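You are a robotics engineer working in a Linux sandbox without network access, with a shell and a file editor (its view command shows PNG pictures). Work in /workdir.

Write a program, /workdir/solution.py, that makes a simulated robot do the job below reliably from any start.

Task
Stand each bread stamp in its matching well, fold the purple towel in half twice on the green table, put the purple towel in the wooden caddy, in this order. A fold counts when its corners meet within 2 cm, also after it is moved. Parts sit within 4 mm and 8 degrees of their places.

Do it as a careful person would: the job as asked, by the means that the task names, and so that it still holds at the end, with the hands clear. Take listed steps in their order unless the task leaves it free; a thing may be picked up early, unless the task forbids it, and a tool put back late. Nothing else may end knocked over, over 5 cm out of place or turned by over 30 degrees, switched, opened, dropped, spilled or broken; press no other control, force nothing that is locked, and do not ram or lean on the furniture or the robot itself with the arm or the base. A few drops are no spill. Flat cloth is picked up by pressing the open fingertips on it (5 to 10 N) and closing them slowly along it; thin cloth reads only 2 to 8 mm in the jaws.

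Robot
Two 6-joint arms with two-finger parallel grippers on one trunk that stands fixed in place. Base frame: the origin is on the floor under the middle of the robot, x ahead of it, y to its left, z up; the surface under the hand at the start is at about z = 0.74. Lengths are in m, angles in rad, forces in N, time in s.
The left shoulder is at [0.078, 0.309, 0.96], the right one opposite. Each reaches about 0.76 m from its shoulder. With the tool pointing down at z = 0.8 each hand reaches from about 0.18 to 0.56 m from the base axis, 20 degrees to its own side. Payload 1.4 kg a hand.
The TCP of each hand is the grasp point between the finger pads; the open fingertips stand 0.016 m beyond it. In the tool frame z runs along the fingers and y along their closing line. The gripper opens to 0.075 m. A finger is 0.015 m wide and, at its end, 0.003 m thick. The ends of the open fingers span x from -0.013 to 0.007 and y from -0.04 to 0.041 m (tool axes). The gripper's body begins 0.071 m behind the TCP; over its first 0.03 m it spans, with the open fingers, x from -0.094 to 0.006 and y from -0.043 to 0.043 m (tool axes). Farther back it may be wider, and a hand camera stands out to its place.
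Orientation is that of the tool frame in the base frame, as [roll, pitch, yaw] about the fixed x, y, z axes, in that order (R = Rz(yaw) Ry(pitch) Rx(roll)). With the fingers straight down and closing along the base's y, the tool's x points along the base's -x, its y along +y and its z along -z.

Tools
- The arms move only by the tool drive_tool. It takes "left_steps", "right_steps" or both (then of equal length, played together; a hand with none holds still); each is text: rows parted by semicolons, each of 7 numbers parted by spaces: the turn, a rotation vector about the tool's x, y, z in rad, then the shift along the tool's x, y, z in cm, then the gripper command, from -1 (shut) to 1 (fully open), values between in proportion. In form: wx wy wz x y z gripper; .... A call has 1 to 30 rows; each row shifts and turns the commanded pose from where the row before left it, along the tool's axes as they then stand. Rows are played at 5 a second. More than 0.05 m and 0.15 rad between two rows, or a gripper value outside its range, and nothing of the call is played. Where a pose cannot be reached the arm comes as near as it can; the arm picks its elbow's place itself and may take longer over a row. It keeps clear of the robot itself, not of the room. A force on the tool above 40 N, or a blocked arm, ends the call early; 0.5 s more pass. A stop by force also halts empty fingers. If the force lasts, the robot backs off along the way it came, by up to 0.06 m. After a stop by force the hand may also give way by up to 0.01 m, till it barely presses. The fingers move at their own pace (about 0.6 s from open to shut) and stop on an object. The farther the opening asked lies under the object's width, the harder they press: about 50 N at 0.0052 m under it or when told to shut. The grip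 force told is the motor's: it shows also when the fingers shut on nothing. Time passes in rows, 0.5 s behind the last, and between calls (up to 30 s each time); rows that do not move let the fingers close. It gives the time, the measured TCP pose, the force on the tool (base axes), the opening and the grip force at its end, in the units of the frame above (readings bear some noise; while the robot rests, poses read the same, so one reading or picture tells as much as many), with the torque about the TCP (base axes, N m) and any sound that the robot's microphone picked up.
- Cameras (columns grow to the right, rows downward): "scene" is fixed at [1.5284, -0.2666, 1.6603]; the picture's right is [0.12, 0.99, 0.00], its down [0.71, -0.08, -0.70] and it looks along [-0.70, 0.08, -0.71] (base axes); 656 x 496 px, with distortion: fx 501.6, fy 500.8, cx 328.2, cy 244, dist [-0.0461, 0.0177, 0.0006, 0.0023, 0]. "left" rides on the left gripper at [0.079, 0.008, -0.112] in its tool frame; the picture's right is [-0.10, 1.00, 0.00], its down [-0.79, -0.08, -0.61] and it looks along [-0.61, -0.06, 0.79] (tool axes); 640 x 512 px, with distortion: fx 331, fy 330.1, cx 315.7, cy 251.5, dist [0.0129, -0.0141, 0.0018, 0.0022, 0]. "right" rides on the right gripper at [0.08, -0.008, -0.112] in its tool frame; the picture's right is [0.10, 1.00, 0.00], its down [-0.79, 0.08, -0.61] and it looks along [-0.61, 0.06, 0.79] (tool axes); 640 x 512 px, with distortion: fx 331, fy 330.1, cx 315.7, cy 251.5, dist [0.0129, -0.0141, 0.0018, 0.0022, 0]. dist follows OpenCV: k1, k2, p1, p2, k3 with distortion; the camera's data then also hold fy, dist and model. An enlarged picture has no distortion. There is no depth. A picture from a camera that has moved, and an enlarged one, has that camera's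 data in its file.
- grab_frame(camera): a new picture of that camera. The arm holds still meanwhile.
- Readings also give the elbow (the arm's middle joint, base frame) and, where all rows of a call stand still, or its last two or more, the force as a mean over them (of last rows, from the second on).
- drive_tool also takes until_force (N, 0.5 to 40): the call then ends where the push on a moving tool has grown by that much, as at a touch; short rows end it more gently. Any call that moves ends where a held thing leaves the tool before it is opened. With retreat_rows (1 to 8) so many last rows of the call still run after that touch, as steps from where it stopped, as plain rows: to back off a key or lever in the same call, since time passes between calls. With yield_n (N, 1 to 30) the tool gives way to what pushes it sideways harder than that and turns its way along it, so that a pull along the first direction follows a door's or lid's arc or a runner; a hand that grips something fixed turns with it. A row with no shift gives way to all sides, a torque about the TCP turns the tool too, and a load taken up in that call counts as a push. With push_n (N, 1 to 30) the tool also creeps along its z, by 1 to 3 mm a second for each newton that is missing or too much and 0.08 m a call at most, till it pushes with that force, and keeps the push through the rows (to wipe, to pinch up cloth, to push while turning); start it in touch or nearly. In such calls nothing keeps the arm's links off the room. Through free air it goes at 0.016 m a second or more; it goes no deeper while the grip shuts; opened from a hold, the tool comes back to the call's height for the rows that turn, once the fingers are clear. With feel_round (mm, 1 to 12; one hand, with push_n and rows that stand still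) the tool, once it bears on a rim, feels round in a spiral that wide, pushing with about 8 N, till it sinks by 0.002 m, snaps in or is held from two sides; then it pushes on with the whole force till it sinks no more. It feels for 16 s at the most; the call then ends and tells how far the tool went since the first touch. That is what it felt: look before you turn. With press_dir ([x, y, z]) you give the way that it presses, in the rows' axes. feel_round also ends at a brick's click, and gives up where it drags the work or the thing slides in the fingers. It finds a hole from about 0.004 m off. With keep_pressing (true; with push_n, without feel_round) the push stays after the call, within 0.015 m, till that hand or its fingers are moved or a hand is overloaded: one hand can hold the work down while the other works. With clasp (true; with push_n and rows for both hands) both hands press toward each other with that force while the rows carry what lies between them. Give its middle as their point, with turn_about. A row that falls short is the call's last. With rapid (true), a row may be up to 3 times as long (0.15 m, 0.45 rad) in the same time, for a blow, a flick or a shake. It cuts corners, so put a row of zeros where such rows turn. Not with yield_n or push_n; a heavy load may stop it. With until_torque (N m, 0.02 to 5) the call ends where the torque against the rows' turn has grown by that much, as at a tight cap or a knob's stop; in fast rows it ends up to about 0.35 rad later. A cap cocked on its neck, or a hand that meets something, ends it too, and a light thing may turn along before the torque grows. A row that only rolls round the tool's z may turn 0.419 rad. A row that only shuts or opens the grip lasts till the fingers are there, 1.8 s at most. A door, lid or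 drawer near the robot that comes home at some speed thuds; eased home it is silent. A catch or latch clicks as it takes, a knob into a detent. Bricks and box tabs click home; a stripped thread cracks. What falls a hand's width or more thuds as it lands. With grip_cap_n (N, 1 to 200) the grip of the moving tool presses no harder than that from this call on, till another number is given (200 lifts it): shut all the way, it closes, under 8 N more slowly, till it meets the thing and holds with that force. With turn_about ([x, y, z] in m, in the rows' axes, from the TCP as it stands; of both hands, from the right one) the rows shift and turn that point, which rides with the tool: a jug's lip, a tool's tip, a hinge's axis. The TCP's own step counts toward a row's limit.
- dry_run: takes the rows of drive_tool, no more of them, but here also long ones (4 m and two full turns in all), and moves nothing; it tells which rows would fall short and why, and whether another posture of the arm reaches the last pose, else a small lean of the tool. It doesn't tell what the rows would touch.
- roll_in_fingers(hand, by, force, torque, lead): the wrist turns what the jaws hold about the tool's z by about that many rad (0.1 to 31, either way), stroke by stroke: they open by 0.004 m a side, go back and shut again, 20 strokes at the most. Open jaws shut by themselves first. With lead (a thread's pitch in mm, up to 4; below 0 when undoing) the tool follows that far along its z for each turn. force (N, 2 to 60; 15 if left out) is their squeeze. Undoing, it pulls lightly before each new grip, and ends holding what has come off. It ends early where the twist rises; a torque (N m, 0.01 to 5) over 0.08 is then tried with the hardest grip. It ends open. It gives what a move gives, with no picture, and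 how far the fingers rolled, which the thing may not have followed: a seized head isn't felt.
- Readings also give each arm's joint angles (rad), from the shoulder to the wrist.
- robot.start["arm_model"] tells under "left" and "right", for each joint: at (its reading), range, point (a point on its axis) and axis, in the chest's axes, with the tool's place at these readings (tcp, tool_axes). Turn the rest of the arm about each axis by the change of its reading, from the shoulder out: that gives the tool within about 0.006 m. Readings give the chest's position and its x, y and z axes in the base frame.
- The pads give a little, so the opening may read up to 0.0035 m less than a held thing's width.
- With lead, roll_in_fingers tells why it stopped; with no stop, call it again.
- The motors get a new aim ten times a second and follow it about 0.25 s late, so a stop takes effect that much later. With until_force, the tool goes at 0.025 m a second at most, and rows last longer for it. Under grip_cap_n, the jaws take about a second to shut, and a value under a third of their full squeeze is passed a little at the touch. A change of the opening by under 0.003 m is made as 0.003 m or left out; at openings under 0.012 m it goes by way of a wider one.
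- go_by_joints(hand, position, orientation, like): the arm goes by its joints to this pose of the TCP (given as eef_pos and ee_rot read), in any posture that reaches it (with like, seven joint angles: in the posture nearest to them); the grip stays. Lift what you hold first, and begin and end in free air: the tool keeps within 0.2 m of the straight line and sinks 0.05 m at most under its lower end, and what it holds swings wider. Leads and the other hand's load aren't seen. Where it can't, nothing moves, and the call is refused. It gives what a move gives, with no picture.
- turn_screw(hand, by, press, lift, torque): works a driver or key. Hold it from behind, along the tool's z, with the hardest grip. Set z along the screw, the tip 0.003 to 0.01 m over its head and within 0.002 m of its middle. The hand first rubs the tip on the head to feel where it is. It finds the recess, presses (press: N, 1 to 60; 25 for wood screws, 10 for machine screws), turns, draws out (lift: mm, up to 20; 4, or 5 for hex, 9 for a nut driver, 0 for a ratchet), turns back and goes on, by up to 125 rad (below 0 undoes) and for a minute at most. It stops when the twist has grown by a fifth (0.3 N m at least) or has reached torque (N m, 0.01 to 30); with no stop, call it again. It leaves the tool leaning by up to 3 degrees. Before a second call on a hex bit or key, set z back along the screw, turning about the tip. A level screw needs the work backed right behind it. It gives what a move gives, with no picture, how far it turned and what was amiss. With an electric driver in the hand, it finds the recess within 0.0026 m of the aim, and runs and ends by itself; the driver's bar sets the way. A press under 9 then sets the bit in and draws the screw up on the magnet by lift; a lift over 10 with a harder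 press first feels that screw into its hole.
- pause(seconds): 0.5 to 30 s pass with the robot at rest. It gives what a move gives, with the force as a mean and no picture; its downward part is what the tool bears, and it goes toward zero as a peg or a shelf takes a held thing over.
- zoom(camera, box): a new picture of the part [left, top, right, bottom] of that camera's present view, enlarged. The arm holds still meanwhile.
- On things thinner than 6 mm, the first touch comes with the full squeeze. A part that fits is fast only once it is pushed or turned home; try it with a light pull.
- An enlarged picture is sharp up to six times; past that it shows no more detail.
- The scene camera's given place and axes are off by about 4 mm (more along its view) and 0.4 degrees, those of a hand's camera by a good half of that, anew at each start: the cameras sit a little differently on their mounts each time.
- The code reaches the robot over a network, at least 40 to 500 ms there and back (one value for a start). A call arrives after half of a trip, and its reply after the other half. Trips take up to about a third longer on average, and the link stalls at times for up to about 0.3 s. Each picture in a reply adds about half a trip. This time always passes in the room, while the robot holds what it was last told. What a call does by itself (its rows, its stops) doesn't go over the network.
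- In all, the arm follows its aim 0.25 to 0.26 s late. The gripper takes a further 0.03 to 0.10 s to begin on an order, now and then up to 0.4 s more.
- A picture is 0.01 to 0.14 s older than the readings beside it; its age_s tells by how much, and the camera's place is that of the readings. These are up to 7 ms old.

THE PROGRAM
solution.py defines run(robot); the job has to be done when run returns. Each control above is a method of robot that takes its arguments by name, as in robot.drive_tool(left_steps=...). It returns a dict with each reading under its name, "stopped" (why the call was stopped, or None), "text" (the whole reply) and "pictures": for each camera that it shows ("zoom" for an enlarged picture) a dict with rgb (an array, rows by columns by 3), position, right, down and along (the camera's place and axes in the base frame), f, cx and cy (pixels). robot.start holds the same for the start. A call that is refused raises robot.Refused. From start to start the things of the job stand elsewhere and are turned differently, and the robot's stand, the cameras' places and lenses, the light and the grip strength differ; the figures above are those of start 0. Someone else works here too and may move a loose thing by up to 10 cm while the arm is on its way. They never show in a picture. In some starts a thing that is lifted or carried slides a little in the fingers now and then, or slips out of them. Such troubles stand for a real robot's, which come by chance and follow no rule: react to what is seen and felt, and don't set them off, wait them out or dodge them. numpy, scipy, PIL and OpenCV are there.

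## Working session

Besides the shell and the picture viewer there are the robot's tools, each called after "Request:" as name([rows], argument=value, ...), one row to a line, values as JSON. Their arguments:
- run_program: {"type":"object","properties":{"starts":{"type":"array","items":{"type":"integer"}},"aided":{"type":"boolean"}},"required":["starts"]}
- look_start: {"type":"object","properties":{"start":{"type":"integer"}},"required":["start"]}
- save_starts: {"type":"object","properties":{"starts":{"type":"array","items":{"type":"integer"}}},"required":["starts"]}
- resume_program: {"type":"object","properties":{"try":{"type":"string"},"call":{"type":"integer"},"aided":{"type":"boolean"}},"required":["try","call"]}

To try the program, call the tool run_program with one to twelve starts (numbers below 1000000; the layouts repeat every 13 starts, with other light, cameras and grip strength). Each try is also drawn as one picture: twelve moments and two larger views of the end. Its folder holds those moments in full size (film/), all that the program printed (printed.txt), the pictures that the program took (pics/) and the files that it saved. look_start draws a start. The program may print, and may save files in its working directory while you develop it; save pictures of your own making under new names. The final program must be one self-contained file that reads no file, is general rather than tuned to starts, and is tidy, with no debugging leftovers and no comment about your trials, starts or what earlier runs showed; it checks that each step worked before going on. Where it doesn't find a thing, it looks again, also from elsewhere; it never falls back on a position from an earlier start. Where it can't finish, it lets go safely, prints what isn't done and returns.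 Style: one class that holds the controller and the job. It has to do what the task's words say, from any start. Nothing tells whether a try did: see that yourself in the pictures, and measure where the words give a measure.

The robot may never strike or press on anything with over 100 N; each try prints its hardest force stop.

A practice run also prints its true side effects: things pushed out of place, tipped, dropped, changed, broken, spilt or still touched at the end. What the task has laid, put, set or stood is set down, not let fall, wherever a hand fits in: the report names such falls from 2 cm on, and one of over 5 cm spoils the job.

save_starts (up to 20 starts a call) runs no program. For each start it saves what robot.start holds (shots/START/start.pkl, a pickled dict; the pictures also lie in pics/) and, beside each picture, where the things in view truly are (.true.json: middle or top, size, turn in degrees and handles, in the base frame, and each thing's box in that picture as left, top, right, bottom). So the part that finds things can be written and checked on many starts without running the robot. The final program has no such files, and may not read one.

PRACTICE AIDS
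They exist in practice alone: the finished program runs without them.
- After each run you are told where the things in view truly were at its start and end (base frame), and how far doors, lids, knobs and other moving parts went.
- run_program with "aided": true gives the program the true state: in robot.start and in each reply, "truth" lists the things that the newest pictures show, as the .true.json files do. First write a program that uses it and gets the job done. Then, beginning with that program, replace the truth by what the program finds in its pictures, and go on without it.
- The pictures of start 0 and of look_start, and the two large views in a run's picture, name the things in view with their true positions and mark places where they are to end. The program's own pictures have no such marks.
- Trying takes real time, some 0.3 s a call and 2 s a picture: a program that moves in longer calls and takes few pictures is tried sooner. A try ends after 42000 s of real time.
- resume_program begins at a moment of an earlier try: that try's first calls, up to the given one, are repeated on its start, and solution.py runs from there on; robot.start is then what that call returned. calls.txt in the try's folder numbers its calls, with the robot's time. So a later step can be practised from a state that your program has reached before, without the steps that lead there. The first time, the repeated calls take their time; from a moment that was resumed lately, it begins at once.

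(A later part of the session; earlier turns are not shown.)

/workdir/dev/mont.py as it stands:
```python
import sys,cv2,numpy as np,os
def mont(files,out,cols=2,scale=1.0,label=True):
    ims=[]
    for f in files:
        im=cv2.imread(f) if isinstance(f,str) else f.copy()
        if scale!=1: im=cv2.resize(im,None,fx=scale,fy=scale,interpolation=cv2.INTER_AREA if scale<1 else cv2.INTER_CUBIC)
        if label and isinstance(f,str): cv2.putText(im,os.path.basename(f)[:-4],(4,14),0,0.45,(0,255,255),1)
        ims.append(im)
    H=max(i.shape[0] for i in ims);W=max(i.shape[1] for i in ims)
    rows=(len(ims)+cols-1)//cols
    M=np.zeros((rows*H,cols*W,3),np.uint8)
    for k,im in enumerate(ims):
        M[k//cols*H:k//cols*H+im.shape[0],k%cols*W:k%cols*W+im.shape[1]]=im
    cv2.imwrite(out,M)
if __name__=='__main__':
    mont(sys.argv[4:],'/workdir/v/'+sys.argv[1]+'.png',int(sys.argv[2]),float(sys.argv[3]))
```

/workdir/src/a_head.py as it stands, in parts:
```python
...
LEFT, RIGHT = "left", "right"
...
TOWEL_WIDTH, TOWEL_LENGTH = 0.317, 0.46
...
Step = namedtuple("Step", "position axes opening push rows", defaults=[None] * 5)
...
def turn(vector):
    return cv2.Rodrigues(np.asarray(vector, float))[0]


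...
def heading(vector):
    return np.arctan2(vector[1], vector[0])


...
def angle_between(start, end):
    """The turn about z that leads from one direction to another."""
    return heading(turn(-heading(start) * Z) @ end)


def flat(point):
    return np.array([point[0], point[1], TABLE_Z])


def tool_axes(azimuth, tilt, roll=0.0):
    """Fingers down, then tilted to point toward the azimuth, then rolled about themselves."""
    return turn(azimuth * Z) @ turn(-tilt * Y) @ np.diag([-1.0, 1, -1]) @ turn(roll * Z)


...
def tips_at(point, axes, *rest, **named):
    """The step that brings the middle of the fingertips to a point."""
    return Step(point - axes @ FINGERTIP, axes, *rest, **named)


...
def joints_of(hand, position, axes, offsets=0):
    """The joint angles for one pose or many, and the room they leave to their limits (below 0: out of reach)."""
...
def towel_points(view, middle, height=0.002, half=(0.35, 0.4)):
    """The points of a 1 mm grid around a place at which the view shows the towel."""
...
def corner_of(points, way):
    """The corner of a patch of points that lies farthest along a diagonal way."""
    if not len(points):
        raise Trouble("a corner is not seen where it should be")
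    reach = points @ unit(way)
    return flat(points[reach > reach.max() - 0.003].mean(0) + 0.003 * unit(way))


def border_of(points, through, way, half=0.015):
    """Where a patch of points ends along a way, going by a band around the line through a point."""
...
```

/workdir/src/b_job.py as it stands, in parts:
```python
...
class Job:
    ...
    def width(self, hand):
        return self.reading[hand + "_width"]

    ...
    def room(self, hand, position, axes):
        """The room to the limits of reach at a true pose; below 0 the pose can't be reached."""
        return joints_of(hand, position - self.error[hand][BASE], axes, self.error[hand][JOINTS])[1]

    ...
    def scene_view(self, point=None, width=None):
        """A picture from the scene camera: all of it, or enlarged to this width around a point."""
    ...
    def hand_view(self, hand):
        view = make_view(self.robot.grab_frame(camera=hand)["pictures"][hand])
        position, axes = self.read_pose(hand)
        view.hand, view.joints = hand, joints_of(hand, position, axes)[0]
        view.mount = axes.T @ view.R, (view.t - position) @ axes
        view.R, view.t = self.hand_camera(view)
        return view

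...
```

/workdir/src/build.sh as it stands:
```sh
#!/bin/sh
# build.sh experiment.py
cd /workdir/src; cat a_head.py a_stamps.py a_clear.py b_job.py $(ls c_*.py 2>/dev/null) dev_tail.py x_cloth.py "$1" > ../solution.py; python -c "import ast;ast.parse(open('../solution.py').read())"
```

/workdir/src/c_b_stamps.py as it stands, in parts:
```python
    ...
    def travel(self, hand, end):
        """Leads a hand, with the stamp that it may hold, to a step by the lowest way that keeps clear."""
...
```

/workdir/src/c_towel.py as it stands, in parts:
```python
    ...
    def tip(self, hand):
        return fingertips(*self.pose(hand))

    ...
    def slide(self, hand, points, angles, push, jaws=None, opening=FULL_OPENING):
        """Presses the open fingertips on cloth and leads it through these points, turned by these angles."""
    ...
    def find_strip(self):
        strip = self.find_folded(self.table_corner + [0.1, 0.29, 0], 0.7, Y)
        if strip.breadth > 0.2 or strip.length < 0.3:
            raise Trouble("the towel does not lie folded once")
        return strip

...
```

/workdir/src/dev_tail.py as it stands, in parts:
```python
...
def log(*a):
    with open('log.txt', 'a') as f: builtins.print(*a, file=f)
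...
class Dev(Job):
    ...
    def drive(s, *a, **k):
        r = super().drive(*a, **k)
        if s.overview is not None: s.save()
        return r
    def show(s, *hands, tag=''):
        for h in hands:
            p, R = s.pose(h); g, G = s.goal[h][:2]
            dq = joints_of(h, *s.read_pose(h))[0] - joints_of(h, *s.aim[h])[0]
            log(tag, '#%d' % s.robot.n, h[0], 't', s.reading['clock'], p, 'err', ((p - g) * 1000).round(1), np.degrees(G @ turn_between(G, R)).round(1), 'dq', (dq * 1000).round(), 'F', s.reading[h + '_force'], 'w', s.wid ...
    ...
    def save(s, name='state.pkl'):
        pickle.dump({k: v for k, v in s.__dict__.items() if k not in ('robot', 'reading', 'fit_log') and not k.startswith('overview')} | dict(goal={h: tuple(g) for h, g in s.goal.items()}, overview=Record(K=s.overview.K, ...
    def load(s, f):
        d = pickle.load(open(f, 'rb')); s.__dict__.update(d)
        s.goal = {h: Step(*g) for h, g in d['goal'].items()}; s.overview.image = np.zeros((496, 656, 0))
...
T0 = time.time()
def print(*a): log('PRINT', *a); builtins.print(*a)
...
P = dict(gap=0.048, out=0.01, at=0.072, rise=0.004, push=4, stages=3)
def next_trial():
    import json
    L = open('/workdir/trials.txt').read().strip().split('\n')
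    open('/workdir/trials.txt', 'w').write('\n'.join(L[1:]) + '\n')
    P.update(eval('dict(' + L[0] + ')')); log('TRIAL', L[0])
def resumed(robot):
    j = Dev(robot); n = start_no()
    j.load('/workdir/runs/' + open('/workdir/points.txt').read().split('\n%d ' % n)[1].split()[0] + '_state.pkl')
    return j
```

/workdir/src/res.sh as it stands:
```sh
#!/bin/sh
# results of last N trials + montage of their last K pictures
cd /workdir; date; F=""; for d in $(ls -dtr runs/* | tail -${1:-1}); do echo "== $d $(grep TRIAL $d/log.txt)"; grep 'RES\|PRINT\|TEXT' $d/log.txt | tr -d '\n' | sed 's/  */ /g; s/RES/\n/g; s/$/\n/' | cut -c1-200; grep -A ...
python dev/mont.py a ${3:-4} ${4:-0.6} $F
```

View /workdir/v/a.png

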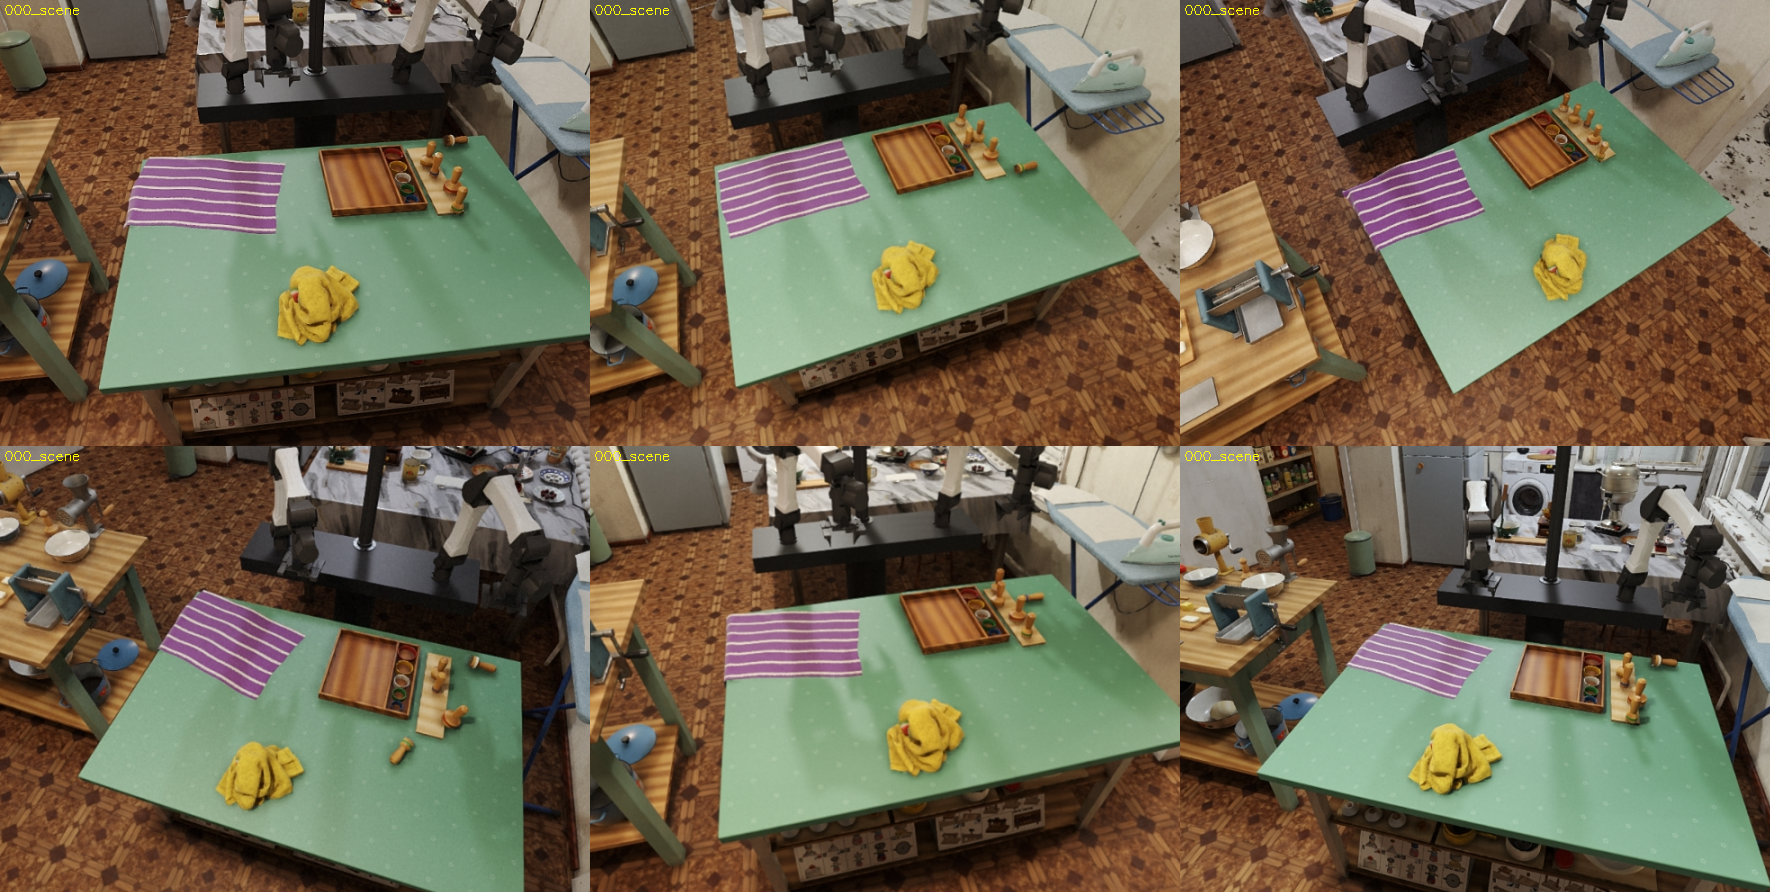

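```bash
cd /workdir; for r in 021 023 033 034 035 036 045; do echo "=== $r"; sed -n '/^def run/,$p' runs/${r}_start4/solution.py | cut -c1-210 | head -22; done
```

```text
=== 021
def run(robot):
    j = Dev(robot); j.load('/workdir/runs/020_start4/005_state.pkl'); t0 = time.time()
    M, A = j.M, j.A
    j.pinch({RIGHT: M}, {RIGHT: A}, 0.05); j.show(RIGHT); j.hand_view(RIGHT); j.z(M, 0.5, 'pinched')
    B = A @ turn(0.12 * Y); log(B[:, 2])
    if B[0, 2] < 0: B = A @ turn(-0.12 * Y)
    j.drive({RIGHT: [tips_at(M + 0.02 * Z, A, push=0, rows=2), tips_at(M + 0.15 * Z - 0.02 * X, A), tips_at(M + 0.25 * Z - 0.04 * X, B)]}, pace=0.03); j.z(M + 0.13 * Z, 0.5, 'hang'); j.save()
    y = j.table_corner[1]
    j.drive({RIGHT: [tips_at(flat([0.35, y - 0.035]) + 0.24 * Z, B), tips_at(flat([0.39, y - 0.035]) + 0.06 * Z, A)]}, pace=0.035); j.z([0.39, y, 0.7], 0.5, 'low')
    j.drive({RIGHT: [tips_at(flat([0.39, y + 0.1]) + 0.045 * Z, A), tips_at(flat([0.39, y + 0.25]) + 0.02 * Z, A)]}, pace=0.025); j.z([0.39, y + 0.13, 0.74], 0.45, 'laid')
    j.save(); log('real', time.time() - t0)
=== 023
def run(robot):
    j = Dev(robot); j.load('/workdir/runs/019_start4/003_state.pkl'); t0 = time.time()
    gap, s = 0.045, 0.036
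    M = flat([0.395, -0.02]); A = j.cloth_axes(RIGHT, [M + 0.03 * Z, M + 0.19 * Z], Y); log(A[:, 2])
    j.drive(j.swing({RIGHT: tips_at(M + 0.08 * Z - 0.04 * X, A, gap)}))
    P = towel_points(j.hand_view(RIGHT), M, 0.003)
    corner, back = corner_of(P, -X + Y), corner_of(P, X + Y)
    line = corner[0] + 0.072; edge = P[abs(P[:, 0] - line) < 0.01][:, 1].max(); log(corner, back, 'edge', edge)
    B = flat([line, edge - s]); M = B + gap / 2 * Y
    j.drive({RIGHT: [tips_at(M + 0.015 * Z, A, gap)]}); j.hand_view(RIGHT); j.B, j.A, j.rel = B, A, corner - B; j.save()
    j.pinch({RIGHT: M}, {RIGHT: A}, gap, {RIGHT: -Y}); j.show(RIGHT); j.hand_view(RIGHT); j.towel('pinched')
    zt = 0.23 - j.rel[1] - 0.02; top = flat([line, j.caddy.t[1] - 0.2])
    j.drive({RIGHT: [tips_at(B + 0.02 * Z, A, push=0, rows=2), tips_at(top + zt * Z, A)]}, pace=0.025)
    j.hand_view(RIGHT); C = j.z([0.39, -0.1, 0.8], 0.55, 'up'); j.save()
    T = flat((C[2] + C[3]) / 2) + [-0.002, -0.003, 0]; E = T + [-j.rel[0], j.rel[1], 0]
    def L(a): return turn(a * X) @ tool_axes(0, 0.1)
    j.drive({RIGHT: [tips_at(E + 0.13 * Y + 0.125 * Z, L(0.3)), tips_at(E + 0.05 * Y + 0.055 * Z, L(0.7)), tips_at(E + 0.012 * Z, L(0.95))]}, pace=0.02)
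    j.show(RIGHT); j.z([0.39, -0.12, 0.75], 0.45, 'down'); j.save()
    j.drive({RIGHT: [tips_at(E + 0.02 * Z + 0.005 * Y, L(0.95), 0.025, rows=2), Step(rows=1), tips_at(E + 0.03 * Z - 0.05 * Y, L(0.95), rows=3), tips_at(E + 0.1 * Z - 0.09 * Y, L(0.6))]})
    j.z([0.39, -0.12, 0.75], 0.4, 'folded'); j.save(); log('real', time.time() - t0)
=== 033
def run(robot):
    j = Dev(robot); j.load('/workdir/runs/019_start4/003_state.pkl'); t0 = time.time()
    s = 0.027; cx, cy = j.caddy.t[:2]
    M = flat([0.395, -0.44]); A = tool_axes(0, 0.0)
    j.drive(j.swing({RIGHT: tips_at(M + 0.08 * Z - 0.04 * X, A, 0.045)}))
    P = towel_points(j.hand_view(RIGHT), M, 0.003)
    corner, back = corner_of(P, -X - Y), corner_of(P, X - Y)
    line = corner[0] + 0.072; edge = flat([line, P[abs(P[:, 0] - line) < 0.01][:, 1].min()]); log(corner, back, 'edge', edge); j.towel()
    B = edge + s * Y; j.rel = corner - B
    S = shovel(j, RIGHT, edge, Y, A, s=s, lead=0.015, rise=0.003, most=0.3, n=5); j.show(RIGHT); j.hand_view(RIGHT)
    y_open = min(-0.085, cy - 0.225); top = flat([line, y_open - 0.31])
    j.drive({RIGHT: [tips_at(B + 0.02 * Z, S.axes, push=0, rows=2), tips_at(top + 0.18 * Z, A)]}, pace=0.025)
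    C = j.z([0.39, -0.25, 0.8], 0.55, 'up') + j.off; j.save()
    T = flat((C[0] + C[1]) / 2); E = T + [-j.rel[0], j.rel[1], 0]; log('E', E)
    def L(a, t): return turn(-a * X) @ tool_axes(0, t)
    j.drive({RIGHT: [tips_at(E - 0.13 * Y + 0.125 * Z, L(0.3, 0.1)), tips_at(E - 0.05 * Y + 0.055 * Z, L(0.6, 0.2)), tips_at(E + 0.012 * Z, L(0.8, 0.25))]}, pace=0.02)
    j.show(RIGHT); j.z([0.39, -0.17, 0.75], 0.4, 'down'); j.save()
    j.drive({RIGHT: [tips_at(E + 0.015 * Z, L(0.8, 0.25), 0.025, rows=2), Step(rows=1), tips_at(E + 0.02 * Z + 0.04 * Y, L(0.65, 0.3), rows=3), tips_at(E + 0.1 * Z + 0.04 * Y, L(0.3, 0.3))]})
    j.park(RIGHT); j.z([0.39, -0.19, 0.75], 0.35, 'folded')
    j.drive(j.swing({LEFT: tips_at(flat([line - 0.04, y_open]) + 0.08 * Z, tool_axes(0, 0.2), 0.05)})); j.hand_view(LEFT)
    log('real', time.time() - t0)
=== 034
def run(robot):
    j = Dev(robot); j.load('/workdir/runs/033_start4/006_state.pkl'); t0 = time.time()
    line = 0.395; y_open = -0.085
    j.drive({RIGHT: [tips_at(flat([line, y_open - 0.363]) + 0.18 * Z, tool_axes(0, 0))]}, pace=0.025)
    C = j.z([0.39, -0.25, 0.8], 0.55, 'up') + j.off; j.save()
    T = flat((C[0] + C[1]) / 2); E = T + [-j.rel[0], j.rel[1], 0]; log('E', E)
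    def L(p, a, t, *r, **k):
        while j.room(RIGHT, *tips_at(p, turn(-a * X) @ tool_axes(0, t))[:2]) < 0.04: a -= 0.02
        log(p, a); return tips_at(p, turn(-a * X) @ tool_axes(0, t), *r, **k)
    j.drive({RIGHT: [L(E - 0.2 * Y + 0.17 * Z, 0.1, 0.05), L(E - 0.13 * Y + 0.125 * Z, 0.3, 0.1), L(E - 0.05 * Y + 0.055 * Z, 0.6, 0.15), L(E + 0.012 * Z, 0.8, 0.2)]}, pace=0.025)
    j.show(RIGHT); j.z([0.39, -0.17, 0.75], 0.4, 'down'); j.save()
    j.drive({RIGHT: [L(E + 0.015 * Z, 0.8, 0.2, 0.025, rows=2), Step(rows=1), L(E + 0.02 * Z + 0.04 * Y, 0.65, 0.25, rows=3), L(E + 0.1 * Z + 0.04 * Y, 0.3, 0.3)]})
    j.park(RIGHT); j.z([0.39, -0.19, 0.75], 0.35, 'folded')
    j.drive(j.swing({LEFT: tips_at(flat([line - 0.04, y_open]) + 0.08 * Z, tool_axes(0, 0.2), 0.05)})); j.hand_view(LEFT)
    log('real', time.time() - t0)
=== 035
def run(robot):
    j = Dev(robot); j.load('/workdir/runs/034_start4/002_state.pkl'); t0 = time.time()
    line = 0.395; y_open = -0.085
    E = flat([0.3945, -0.111])
    def L(p, a, t, *r, **k):
        while j.room(RIGHT, *tips_at(p, turn(-a * X) @ tool_axes(0, t))[:2]) < 0.04: a -= 0.02
        return tips_at(p, turn(-a * X) @ tool_axes(0, t), *r, **k)
    j.drive({RIGHT: [L(E + [-0.005, -0.2, 0.17], 0.0, 0), L(E + [-0.015, -0.11, 0.115], 0.0, 0), L(E + [-0.02, -0.055, 0.065], 0.1, 0)]}, pace=0.025); j.z([0.39, -0.17, 0.76], 0.35, 'half')
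    j.drive({RIGHT: [L(E + [-0.025, -0.005, 0.015], 0.3, 0)]}, pace=0.02); j.z([0.39, -0.17, 0.75], 0.35, 'down')
    j.drive({RIGHT: [L(E + [0, 0, 0.007], 0.4, 0)]}, pace=0.015); j.show(RIGHT); j.z([0.39, -0.17, 0.75], 0.35, 'drawn')
    j.drive({RIGHT: [L(E + 0.012 * Z, 0.4, 0.0, 0.03, rows=2), Step(rows=1), L(E + 0.03 * Z + 0.04 * Y, 0.4, 0.1, rows=3), L(E + 0.12 * Z + 0.04 * Y, 0.1, 0.3)]})
    j.z([0.39, -0.19, 0.75], 0.35, 'folded')
    log('real', time.time() - t0)
=== 036
def run(robot):
    j = Dev(robot); j.load('/workdir/runs/033_start4/001_state.pkl'); t0 = time.time()
    s, gap = 0.038, 0.048; A = tool_axes(0, 0); corner = flat([0.3229, -0.4595]); line = corner[0] + 0.072; y_open = -0.085
    B = flat([line, -0.461 + s]); M = B - gap / 2 * Y; j.rel = corner - B
    j.drive({RIGHT: [tips_at(M + 0.02 * Z, A, gap)]})
    j.pinch({RIGHT: M}, {RIGHT: A}, gap, {RIGHT: Y}); j.show(RIGHT); j.hand_view(RIGHT)
    j.drive({RIGHT: [tips_at(B + 0.02 * Z, A, push=0, rows=2), tips_at(flat([line, y_open - 0.35]) + 0.18 * Z, A)]}, pace=0.03)
    C = j.z([0.39, -0.3, 0.8], 0.55, 'up') + j.off; j.save()
    T = flat((C[0] + C[1]) / 2); E = T + [-j.rel[0], j.rel[1], 0]; log('E', E)
    def L(p, a, t, *r, **k):
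        while j.room(RIGHT, *tips_at(p, turn(-a * X) @ tool_axes(0, t))[:2]) < 0.04: a -= 0.02
        return tips_at(p, turn(-a * X) @ tool_axes(0, t), *r, **k)
    j.drive({RIGHT: [L(E - 0.2 * Y + 0.17 * Z, 0.1, 0.0), L(E - 0.13 * Y + 0.125 * Z, 0.3, 0.05), L(E - 0.05 * Y + 0.055 * Z, 0.7, 0.1)]}, pace=0.025); j.z([0.39, -0.17, 0.76], 0.35, 'half')
    j.drive({RIGHT: [L(E + 0.012 * Z, 0.9, 0.2)]}, pace=0.02)
    j.show(RIGHT); j.z([0.39, -0.17, 0.75], 0.35, 'down'); j.save()
    j.drive({RIGHT: [L(E + 0.02 * Z, 0.9, 0.2, 0.03, rows=2), Step(rows=1), L(E + 0.025 * Z + 0.05 * Y, 0.7, 0.25, rows=3), L(E + 0.12 * Z + 0.05 * Y, 0.3, 0.3)]})
    j.z([0.39, -0.19, 0.75], 0.35, 'folded')
    log('real', time.time() - t0)
=== 045
def run(robot):
    j = Dev(robot); j.load('/workdir/runs/044_start4/004_state.pkl'); t0 = time.time()
    M, A, T = j.M, j.A, j.T; near = 0.276; reach = TOWEL_LENGTH / 2 - 0.055
    ym = j.caddy.t[1] - 0.41
    def at(h, x, z): return flat([x, ym + SIDE[h] * reach]) + z * Z
    R = {h: turn(-heading(T.across) * Z) @ A[h] for h in SIDE}
    x = near + 0.116
    j.drive({h: [tips_at(at(h, *p), R[h]) for p in [(near + 0.05, 0.035), (x, 0.015)]] + [tips_at(at(h, x + 0.012, 0.012), R[h], 0.024, rows=2), tips_at(at(h, x + 0.03, 0.012), R[h], rows=2), tips_at(at(h, x + 
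    j.park(*SIDE); fold2(j, ym)
    log('real', time.time() - t0)
```

```bash
cd /workdir; cat > dev/reach2.py <<'E'
import numpy as np
exec(open('/workdir/src/a_head.py').read())
for name,(x0,y0) in dict(L0=(0.276,-0.628),L6=(0.27,-0.585),L1=(0.27,-0.535),L9=(0.32,-0.535),L3=(0.32,-0.485)).items():
    for dx in (0.06,0.085):
        out=[]
        for lean in (0.7,0.85,1.0):
            r=[]
            for p,l in ((flat([x0+dx,y0-0.01])-0.025*Z,lean),(flat([x0+dx,y0+0.41])+0.025*Z,-lean)):
                sk=[s for s in np.arange(0,1.2,0.02) if joints_of(RIGHT,*tips_at(p,turn(l*X)@tool_axes(0,s))[:2])[1]>0.06]
                r.append('%.2f-%.2f'%(sk[0],sk[-1]) if sk else '   --    ')
            out.append(' '.join(r))
        print(name,dx,' | '.join(out))
E
python dev/reach2.py
```

```text
L0 0.06 0.58-1.18 0.00-1.16 | 0.80-1.18 0.00-1.16 | 1.00-1.18 0.00-1.16
L0 0.085 0.62-1.18 0.00-1.14 | 0.82-1.18 0.00-1.14 | 0.98-1.18 0.00-1.14
L6 0.06 0.32-1.18 0.00-1.18 | 0.58-1.18 0.00-1.18 | 0.80-1.18 0.06-1.18
L6 0.085 0.36-1.18 0.00-1.18 | 0.58-1.18 0.00-1.18 | 0.78-1.18 0.10-1.18
L1 0.06 0.06-1.18 0.00-1.18 | 0.30-1.18 0.06-1.18 | 0.56-1.18 0.28-1.18
L1 0.085 0.14-1.18 0.00-1.18 | 0.34-1.18 0.12-1.18 | 0.56-1.18 0.30-1.18
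L9 0.06 0.18-1.18 0.00-1.18 | 0.38-1.18 0.16-1.18 | 0.58-1.18 0.34-1.18
L9 0.085 0.24-1.18 0.06-1.18 | 0.42-1.18 0.20-1.18 | 0.58-1.18 0.36-1.18
L3 0.06 0.00-1.18 0.16-1.18 | 0.18-1.18 0.34-1.18 | 0.36-1.18 0.52-1.18
L3 0.085 0.06-1.18 0.22-1.18 | 0.22-1.18 0.38-1.18 | 0.40-1.18 0.54-1.18
```

```bash
cd /workdir; cat > src/e74.py <<'E'
def to_edge(j):
    for _ in range(3):
        strip = j.find_strip()
        corner = corner_of(strip.points, strip.along - strip.across)
        middle = corner - TOWEL_LENGTH / 2 * strip.along + 0.079 * strip.across
        goal = j.table_corner + [0.093, TOWEL_LENGTH / 2 - P['over'], 0]
        log('RES strip', middle - goal, heading(strip.along))
        if abs(middle - goal)[1] < 0.005 and abs(middle - goal)[0] < 0.012: return strip
        lead = -0.1
        j.slide(RIGHT, np.array([middle + lead * strip.along, goal + lead * Y]), [0, angle_between(strip.along, Y)], 5, X, 0.06)
    return strip
def scoop(j, strip):
    corner = corner_of(strip.points, strip.along - strip.across)
    hem = corner - TOWEL_LENGTH * strip.along + P['at'] * strip.across
    edge = flat([hem[0], j.table_corner[1]]); L = P['lean']
    skew = next(s for s in np.arange(0, 1, 0.02) if j.room(RIGHT, *tips_at(edge - 0.02 * Y, turn(L * X) @ tool_axes(0, s))[:2]) > 0.1)
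    A = turn(L * X) @ tool_axes(0, skew); log('RES skew', skew, 'over', (edge - hem)[1])
    def lower(out, up, opening, *r, **k): return tips_at(edge - out * Y + up * Z + opening / 2 * A[:, 1], A, opening, *r, **k)
    j.travel(RIGHT, lower(0.05, 0.03, 0.075))
    j.hand_view(RIGHT)
    j.lead({RIGHT: [lower(0.04, -0.02, 0.075), lower(0.008, -0.032, 0.075), Step(rows=1)]}, 0.03); j.show(RIGHT); j.hand_view(RIGHT)
    j.lead({RIGHT: [lower(0.007, -0.01, 0.05), lower(0.004, 0.004, 0.025), Step(rows=1)]}, 0.01); j.show(RIGHT); j.hand_view(RIGHT)
    j.drive({RIGHT: [lower(0.004, 0.004, 0.0, rows=4), Step(rows=3)]}, grip_cap_n=40); j.show(RIGHT); j.hand_view(RIGHT)
    j.scene_view(edge, 0.3); C = np.array(j.robot.truth['purple towel']['own_corners'])
    log('RES w', j.width(RIGHT), *((C[2:] - j.tip(RIGHT)) * 1000).round())
    j.edge, j.skew, j.tail, j.bite = edge, skew, corner, (edge - hem)[1]; j.save()
def run(robot):
    j = resumed(robot); next_trial()
    scoop(j, to_edge(j)); log('real', time.time() - T0)
E
cat > trials.txt <<'E'
over=0.024, lean=0.8, at=0.065
E
sh src/build.sh e74.py; sed -n '/def travel/,/def [a-su-z]/p' src/c_a_stamps.py src/c_b_stamps.py | head -40
```

```text
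    def travel(self, hand, end):
        """Leads a hand, with the stamp that it may hold, to a step by the lowest way that keeps clear."""
        self.trim[hand], start = np.zeros(6), self.goal[hand]
        end = end._replace(opening=start.opening if end.opening is None else end.opening, push=0.0)
        bodies, routes = self.bodies(self.held and self.held.kind), []
        for top in min(start.position[2], end.position[2]) + np.arange(0.01, 0.2, 0.02):
            up, down = (self.raised(step, max(0, top - step.position[2]), hand) for step in (start, end))
            corners = [start, up, *self.sweep(hand, up, down), end]
            poses = [between(*pair, part) for pair in zip(corners, corners[1:]) for part in np.linspace(0, 1, 7)[1:]]
            positions, axes = np.array([pose.position for pose in poses]), np.array([pose.axes for pose in poses])
            gap = hand_gaps(positions, axes, end.opening if self.held is None else self.width(hand), bodies)
            if self.held:
                gap = np.minimum(gap, gaps(positions[:, None] + stamp_points(self.held) @ axes.transpose(0, 2, 1), bodies).min(1))
            away = np.minimum(*(np.linalg.norm(positions - step.position, axis=1) for step in (start, end)))
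            lack = (np.minimum(0.014, 0.3 * away) - gap).max() + 10 * max(0, -self.room(hand, positions, axes).min())
            routes.append((max(lack, 0) + 0.001 * top, corners))
            if lack <= 0:
                break
        self.note(routes=len(routes), lack=lack)
        self.lead({hand: min(routes, key=lambda route: route[0])[1][1:]}, 0.028 if self.held else 0.04)

    def see_held(self, view):
```

Request:
resume_program(try="092_start9", call=35, aided=true)

```text
start 9: the program crashed; ended at 87 s after 5 calls; force stops 0; side effects: none; picture: runs/104_start9/film.png
truly, at the start (base frame, m): wooden caddy middle [0.52, 0.19, 0.755], turned 90.0 degrees; smallest bread stamp middle [0.471, 0.505, 0.754], turned -179.0 degrees; small bread stamp middle [0.665, 0.386, 0.796], turned -93.0 degrees; medium bread stamp middle [0.406, 0.4, 0.796], turned 90.0 degrees; large bread stamp middle [0.482, 0.37, 0.796], turned 176.0 degrees; largest bread stamp middle [0.574, 0.397, 0.796], turned -87.0 degrees; purple towel middle [0.511, -0.349, 0.738], its own corners [[0.709, -0.145, 0.741], [0.397, -0.094, 0.742], [0.321, -0.546, 0.73], [0.633, -0.539, 0.675]], 96% lying open; green table top [0.72, 0.07, 0.74], turned 90.0 degrees; wooden caddy top [0.52, 0.154, 0.748], turned 90.0 degrees; stamp board middle [0.54, 0.4, 0.745], turned 90.0 degrees
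truly, at the end (base frame, m): wooden caddy middle [0.52, 0.19, 0.755], turned 90.0 degrees; smallest bread stamp middle [0.471, 0.505, 0.754], turned -179.0 degrees; small bread stamp middle [0.665, 0.386, 0.796], turned -93.0 degrees; medium bread stamp middle [0.406, 0.4, 0.796], turned 90.0 degrees; large bread stamp middle [0.482, 0.37, 0.796], turned 176.0 degrees; largest bread stamp middle [0.574, 0.397, 0.796], turned -87.0 degrees; purple towel middle [0.413, -0.331, 0.741], its own corners [[0.346, -0.093, 0.741], [0.336, -0.101, 0.743], [0.341, -0.552, 0.726], [0.339, -0.547, 0.727]], 51% lying open; green table top [0.72, 0.07, 0.74], turned 90.0 degrees; wooden caddy top [0.52, 0.154, 0.748], turned 90.0 degrees; stamp board middle [0.54, 0.4, 0.745], turned 90.0 degrees
Traceback (most recent call last):
  File "solution.py", line 1697, in run
    scoop(j, to_edge(j)); log('real', time.time() - T0)
    ~~~~~^^^^^^^^^^^^^^^
  File "solution.py", line 1687, in scoop
    j.travel(RIGHT, lower(0.05, 0.03, 0.075))
    ~~~~~~~~^^^^^^^^^^^^^^^^^^^^^^^^^^^^^^^^^
  File "solution.py", line 1087, in travel
    self.lead({hand: min(routes, key=lambda route: route[0])[1][1:]}, 0.028 if self.held else 0.04)
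    ~~~~~~~~~^^^^^^^^^^^^^^^^^^^^^^^^^^^^^^^^^^^^^^^^^^^^^^^^^^^^^^^^^^^^^^^^^^^^^^^^^^^^^^^^^^^^^^
  File "solution.py", line 726, in lead
    stop = self.drive(plans, pace)
  File "solution.py", line 1567, in drive
    r = super().drive(*a, **k)
  File "solution.py", line 713, in drive
    raise Trouble(f"the {hand} hand can't reach that far")
<run_path>.Trouble: the right hand can't reach that far
```

```bash
cd /workdir; sh src/res.sh 1 6 3 0.8; grep ' err ' $(ls -dtr runs/* | tail -1)/log.txt | cut -c1-170; cat $(ls -dtr runs/* | tail -1)/calls.txt | tail -18 | tr '\n' ' '
```

```text
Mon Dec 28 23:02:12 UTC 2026
== runs/104_start9 TRIAL over=0.024, lean=0.8, at=0.065

 strip [0.0045 0.0998 0. ] 1.6152634687334644
 strip [0.0063 0.001 0. ] 1.576414172527959
 skew 0.48 over 0.023034342474338443
  File "solution.py", line 713, in drive
    raise Trouble(f"the {hand} hand can't reach that far")
<run_path>.Trouble: the right hand can't reach that far
23 45.9 s drive_tool 24 50.1 s drive_tool 25 50.3 s zoom 26 55.5 s drive_tool 27 55.6 s grab_frame 28 55.9 s grab_frame 29 57.4 s drive_tool 30 59.3 s drive_tool 31 61.6 s drive_tool 32 63.4 s drive_tool 33 67.3 s drive_tool 34 71.5 s drive_tool 35 76.0 s drive_tool 36 76.1 s zoom 37 79.8 s drive_tool 38 83.5 s drive_tool 39 86.6 s drive_tool 40 86.7 s zoom 
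```

View /workdir/v/a.png

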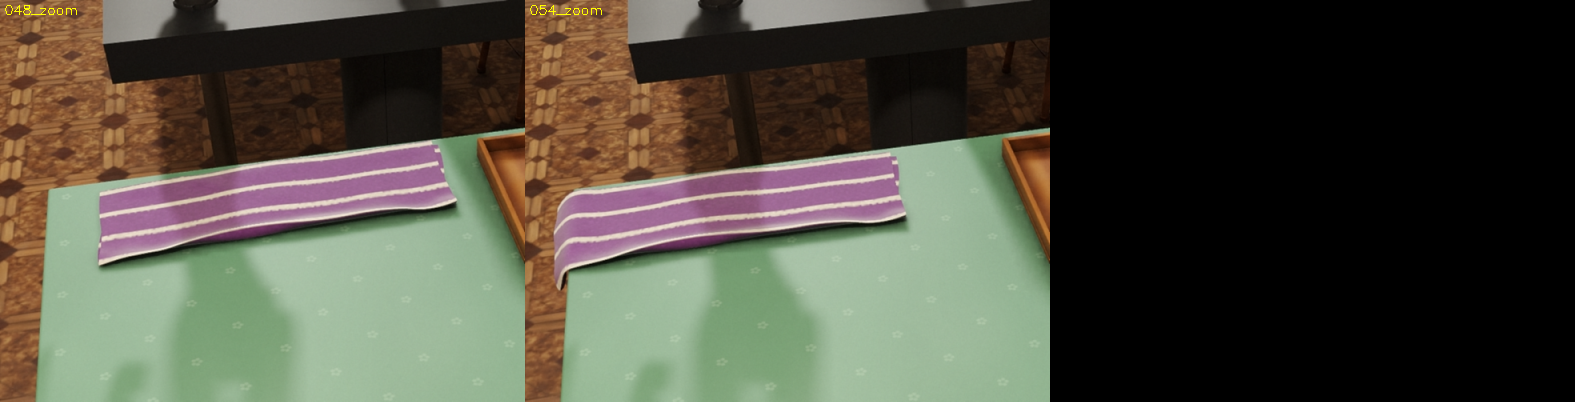

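```bash
cd /workdir; grep CAL runs/09[23]*/log.txt | cut -c1-130; python - <<'E'
s=open('/workdir/src/e74.py').read()
s=s.replace("j = resumed(robot); next_trial()","j = resumed(robot); next_trial(); j.table_corner[1] = -0.53 + j.off[1]")
s=s.replace("abs(middle - goal)[1] < 0.005","abs(middle - goal)[1] < 0.003")
s=s.replace("tips_at(edge - 0.02 * Y, turn(L * X) @ tool_axes(0, s))[:2]) > 0.1)","tips_at(edge - 0.012 * Y, turn(L * X) @ tool_axes(0, s))[:2]) > 0.08)")
a=s.index("    j.travel(RIGHT, lower(0.05"); b=s.index("    j.drive({RIGHT: [lower(0.004")
s=s[:a]+'''    j.travel(RIGHT, tips_at(edge + 0.05 * Z, tool_axes(0, 0.2), 0.06))
    j.hand_view(RIGHT)
    j.lead({RIGHT: [lower(0.03, 0.01, 0.06), lower(0.025, -0.012, 0.06), lower(0.005, -0.022, 0.06), Step(rows=1)]}, 0.03); j.show(RIGHT); j.hand_view(RIGHT)
    j.lead({RIGHT: [lower(0.004, -0.006, 0.04), lower(0.002, 0.002, 0.02), Step(rows=1)]}, 0.01); j.show(RIGHT); j.hand_view(RIGHT)
'''+s[b:].replace("lower(0.004, 0.004, 0.0, rows=4)","lower(0.002, 0.002, 0.0, rows=4)")
open('/workdir/src/e74.py','w').write(s)
E
cat > trials.txt <<'E'
over=0.016, lean=0.8, at=0.065
E
sh src/build.sh e74.py
```

```text
runs/092_start3/log.txt:CAL off [ 0.0003 -0.001   0.    ] yaw 0.0020221380547271526 corner [ 0.3183 -0.483   0.74  ] chi 0.26 83 [
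runs/092_start6/log.txt:CAL off [0.0005 0.0004 0.    ] yaw 0.00021722607660084386 corner [ 0.2705 -0.5796  0.74  ] chi 0.77 83 [ -
runs/092_start9/log.txt:CAL off [ 0.0044 -0.      0.    ] yaw 0.0009774816887470096 corner [ 0.3224 -0.538   0.74  ] chi 0.34 83 [
runs/093_start3/log.txt:CAL off [ 0.0003 -0.0011  0.    ] yaw 5.819900079126176e-05 corner [ 0.3183 -0.4831  0.74  ] chi 0.2 83 [ 
runs/093_start6/log.txt:CAL off [0.0004 0.0007 0.    ] yaw 0.0018694098183283491 corner [ 0.2704 -0.5793  0.74  ] chi 0.6 83 [ -1 
runs/093_start9/log.txt:CAL off [ 0.0042 -0.0001  0.    ] yaw -7.534525591997852e-05 corner [ 0.3222 -0.5381  0.74  ] chi 0.38 83 
```

Request:
resume_program(try="092_start9", call=35, aided=true)

```text
start 9: the program ran to its end; ended at 98 s after 14 calls; force stops 0; side effects: bc towel is still touched; picture: runs/105_start9/film.png
truly, at the start (base frame, m): wooden caddy middle [0.52, 0.19, 0.755], turned 90.0 degrees; smallest bread stamp middle [0.471, 0.505, 0.754], turned -179.0 degrees; small bread stamp middle [0.665, 0.386, 0.796], turned -93.0 degrees; medium bread stamp middle [0.406, 0.4, 0.796], turned 90.0 degrees; large bread stamp middle [0.482, 0.37, 0.796], turned 176.0 degrees; largest bread stamp middle [0.574, 0.397, 0.796], turned -87.0 degrees; purple towel middle [0.511, -0.349, 0.738], its own corners [[0.709, -0.145, 0.741], [0.397, -0.094, 0.742], [0.321, -0.546, 0.73], [0.633, -0.539, 0.675]], 96% lying open; green table top [0.72, 0.07, 0.74], turned 90.0 degrees; wooden caddy top [0.52, 0.154, 0.748], turned 90.0 degrees; stamp board middle [0.54, 0.4, 0.745], turned 90.0 degrees
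truly, at the end (base frame, m): wooden caddy middle [0.52, 0.19, 0.755], turned 90.0 degrees; smallest bread stamp middle [0.471, 0.505, 0.754], turned -179.0 degrees; small bread stamp middle [0.665, 0.386, 0.796], turned -93.0 degrees; medium bread stamp middle [0.406, 0.4, 0.796], turned 90.0 degrees; large bread stamp middle [0.482, 0.37, 0.796], turned 176.0 degrees; largest bread stamp middle [0.574, 0.397, 0.796], turned -87.0 degrees; purple towel middle [0.414, -0.316, 0.742], its own corners [[0.348, -0.078, 0.741], [0.338, -0.085, 0.743], [0.342, -0.544, 0.748], [0.341, -0.539, 0.742]], 52% lying open; green table top [0.72, 0.07, 0.74], turned 90.0 degrees; wooden caddy top [0.52, 0.154, 0.748], turned 90.0 degrees; noodle machine crank middle [0.626, -0.844, 0.927], turned to -0.0 degrees (shut 0.0, open 360.0); noodle tray middle [0.64, -0.9, 0.852], turned -180.0 degrees; stamp board middle [0.54, 0.4, 0.745], turned 90.0 degrees
truly, parts that move: noodle machine crank turns from 0 (shut) to 360 (open) degrees: -0 at the start, -0 to -0 on the way, -0 at the end
```

```bash
cd /workdir; sh src/res.sh 1 6 3 0.8; grep ' err \|TOWEL' $(ls -dtr runs/* | tail -1)/log.txt | cut -c1-170; cat $(ls -dtr runs/* | tail -1)/calls.txt | tail -18 | tr '\n' ' '
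```

```text
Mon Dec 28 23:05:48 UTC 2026
== runs/105_start9 TRIAL over=0.016, lean=0.8, at=0.065

 strip [0.0045 0.0838 0. ] 1.6153677106841948
 strip [0.009 0.0018 0. ] 1.5756155045610578
 skew 0.42 over 0.014303673642200199
 w 0.0027 [-71. -14. 2.] [-72. -9. -4.]
TOWEL seen #1 [[0.338, 0.003, 0.741], [0.329, -0.005, 0.743], [0.349, -0.461, 0.743], [0.347, -0.455, 0.741]] 1-0, 2-3 [-9 -8  2] [ 2 -6  2] top 0.756 open 0.53
TOWEL seen #5 [[0.348, -0.076, 0.741], [0.338, -0.084, 0.743], [0.339, -0.541, 0.743], [0.337, -0.535, 0.741]] 1-0, 2-3 [-10  -8   2] [ 2 -6  2] top 0.756 open 0.53
 #8 r t 92.8 [ 0.3996 -0.5249  0.7439] err [-2.6 -1.2 -5. ] [-0.1  0.5 -0. ] dq [-4. 12. -4. -1.  8. -2.] F [1.7, -3.3, -2.2] w 0.0589 0.1
 #10 r t 94.5 [ 0.4036 -0.5348  0.7583] err [ 1.4 -0.1 -0.2] [-0.8  0.1  0.7] dq [ 6. -0. -7. -0. 12. -2.] F [-3.3, 4.6, 0.0] w 0.0203 0.1
 #12 r t 97.4 [ 0.4041 -0.54    0.7556] err [1.9 1.6 4.3] [ 0.5  0.1 -0.2] dq [  4.  -2. -10.  14.  -6.   7.] F [-0.8, 2.2, 1.3] w 0.0027 36.5
32 63.4 s drive_tool 33 67.3 s drive_tool 34 71.5 s drive_tool 35 76.0 s drive_tool 36 76.1 s zoom 37 79.7 s drive_tool 38 83.5 s drive_tool 39 86.5 s drive_tool 40 86.6 s zoom 41 89.9 s drive_tool 42 90.0 s grab_frame 43 92.8 s drive_tool 44 92.9 s grab_frame 45 94.5 s drive_tool 46 94.7 s grab_frame 47 97.4 s drive_tool 48 97.5 s grab_frame 49 97.8 s zoom 
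```

View /workdir/v/a.png

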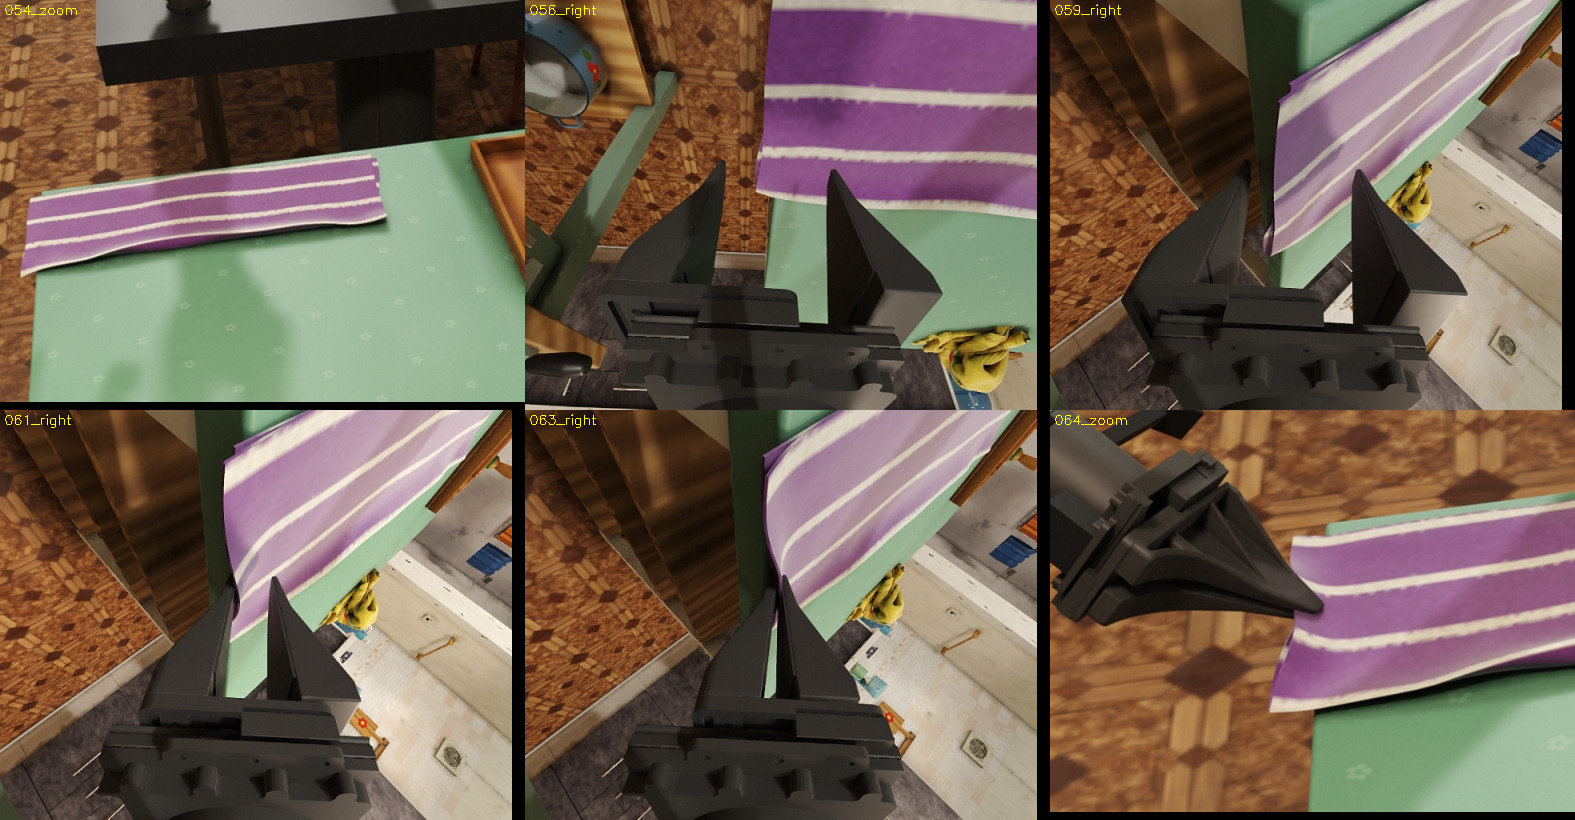

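```bash
cd /workdir; cat > src/e75.py <<'E'
def corners(j, k=slice(2, 4)): return ((np.array(j.robot.truth['purple towel']['own_corners'])[k] - j.tip(RIGHT)) * 1000).round().astype(int)
def offsets(j):
    t = j.robot.truth['purple towel']; C = np.array(t['own_corners'])[::-1]; D = np.linalg.norm(C[:, None] - C[None], axis=2)
    log('RES final (closed, long, up) top..', *((C[:3] - C[3]) * 1000).round().astype(int), 'max', round(D.max() * 1000), 'top', t['top_z'], 'open', t['lies_open'])
def carry(j):
    start = flat(j.tip(RIGHT)); L, H = P['lean'], P['h']
    tail = j.tail; middle = tail - 0.23 * Y + 0.079 * X
    aside = tail[0] + P['at'] + P.get('across', 0) - start[0]; log('RES aside', aside)
    def laid(s, height, lean, *rest, **named):
        return tips_at(start + s * Y + aside * min(1, s / 0.3) * X + height * Z, turn(lean * X) @ tool_axes(0, j.skew), *rest, **named)
    j.lead({RIGHT: [laid(0.005, 0.03, 0.7), laid(0.04, 0.08, 0.35), laid(0.12, 0.14, 0)]}, 0.03)
    j.scene_view(j.tip(RIGHT) - 0.04 * Z, 0.4); log('RES up w', j.width(RIGHT), *corners(j))
    s = 0.385
    j.lead({RIGHT: [laid(0.25, 0.145, -0.5 * L), laid(0.33, 0.095, -0.8 * L), laid(s, H, -L, rows=2)]}, 0.03)
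    for _ in range(3):
        view = j.scene_view(middle + 0.1 * Y, 0.42)
        loop = border_of(towel_points(view, middle, 0.007, (0.1, 0.1)), middle - 0.04 * X, -Y)
        lack = 2 * (middle[1] - loop[1] + LOOP)
        log('RES lack', round(lack, 4), 's', round(s, 4), *corners(j))
        if lack < 0.005: break
        s = min(s + 0.9 * lack, 0.46)
        j.lead({RIGHT: [laid(s, H, -L)]}, 0.015)
    j.lead({RIGHT: [laid(s + 0.004, 0.018, -L), Step(opening=0.016, rows=3), laid(s + 0.035, 0.022, -L), laid(s + 0.04, 0.1, -0.3)]}, 0.02)
    j.scene_view(middle + 0.11 * Y, 0.4); offsets(j)
def run(robot):
    j = Dev(robot); j.load('/workdir/runs/105_start9/014_state.pkl'); next_trial()
    carry(j); log('real', time.time() - T0)
E
cat > trials.txt <<'E'
lean=0.8, at=0.065, h=0.04
E
sh src/build.sh e75.py
```

```text
(no output)
```

Request:
resume_program(try="105_start9", call=47, aided=true)

```text
start 9: the program ran to its end; ended at 108 s after 8 calls; force stops 0; side effects: none; picture: runs/106_start9/film.png
truly, at the start (base frame, m): wooden caddy middle [0.52, 0.19, 0.755], turned 90.0 degrees; smallest bread stamp middle [0.471, 0.505, 0.754], turned -179.0 degrees; small bread stamp middle [0.665, 0.386, 0.796], turned -93.0 degrees; medium bread stamp middle [0.406, 0.4, 0.796], turned 90.0 degrees; large bread stamp middle [0.482, 0.37, 0.796], turned 176.0 degrees; largest bread stamp middle [0.574, 0.397, 0.796], turned -87.0 degrees; purple towel middle [0.511, -0.349, 0.738], its own corners [[0.709, -0.145, 0.741], [0.397, -0.094, 0.742], [0.321, -0.546, 0.73], [0.633, -0.539, 0.675]], 96% lying open; green table top [0.72, 0.07, 0.74], turned 90.0 degrees; wooden caddy top [0.52, 0.154, 0.748], turned 90.0 degrees; stamp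 board middle [0.54, 0.4, 0.745], turned 90.0 degrees
truly, at the end (base frame, m): wooden caddy middle [0.52, 0.19, 0.755], turned 90.0 degrees; smallest bread stamp middle [0.471, 0.505, 0.754], turned -179.0 degrees; small bread stamp middle [0.665, 0.386, 0.796], turned -93.0 degrees; medium bread stamp middle [0.406, 0.4, 0.796], turned 90.0 degrees; large bread stamp middle [0.482, 0.37, 0.796], turned 176.0 degrees; largest bread stamp middle [0.574, 0.397, 0.796], turned -87.0 degrees; purple towel middle [0.412, -0.204, 0.746], its own corners [[0.348, -0.078, 0.741], [0.338, -0.085, 0.743], [0.336, -0.102, 0.744], [0.333, -0.112, 0.746]], 27% lying open; green table top [0.72, 0.07, 0.74], turned 90.0 degrees; wooden caddy top [0.52, 0.154, 0.748], turned 90.0 degrees; stamp board middle [0.54, 0.4, 0.745], turned 90.0 degrees
truly, parts that move: noodle machine crank turns from 0 (shut) to 360 (open) degrees: -0 at the start, -0 to -0 on the way, -0 at the end
```

```bash
cd /workdir; sh src/res.sh 1 4 2 0.9
```

```text
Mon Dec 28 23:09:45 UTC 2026
== runs/106_start9 TRIAL lean=0.8, at=0.065, h=0.04

 aside -0.004035463253283023
 up w 0.0023 [-55 -42 4] [-38 -54 -10]
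 lack 0.026 s 0.385 [-73 16 -9] [-74 8 -12]
 lack -0.004 s 0.4084 [-74 15 -8] [-74 8 -11]
 final (closed, long, up) top.. [-15 -34 5] [-12 -24 3] [-10 -7 2] max 37 top 0.773 open 0.27
```

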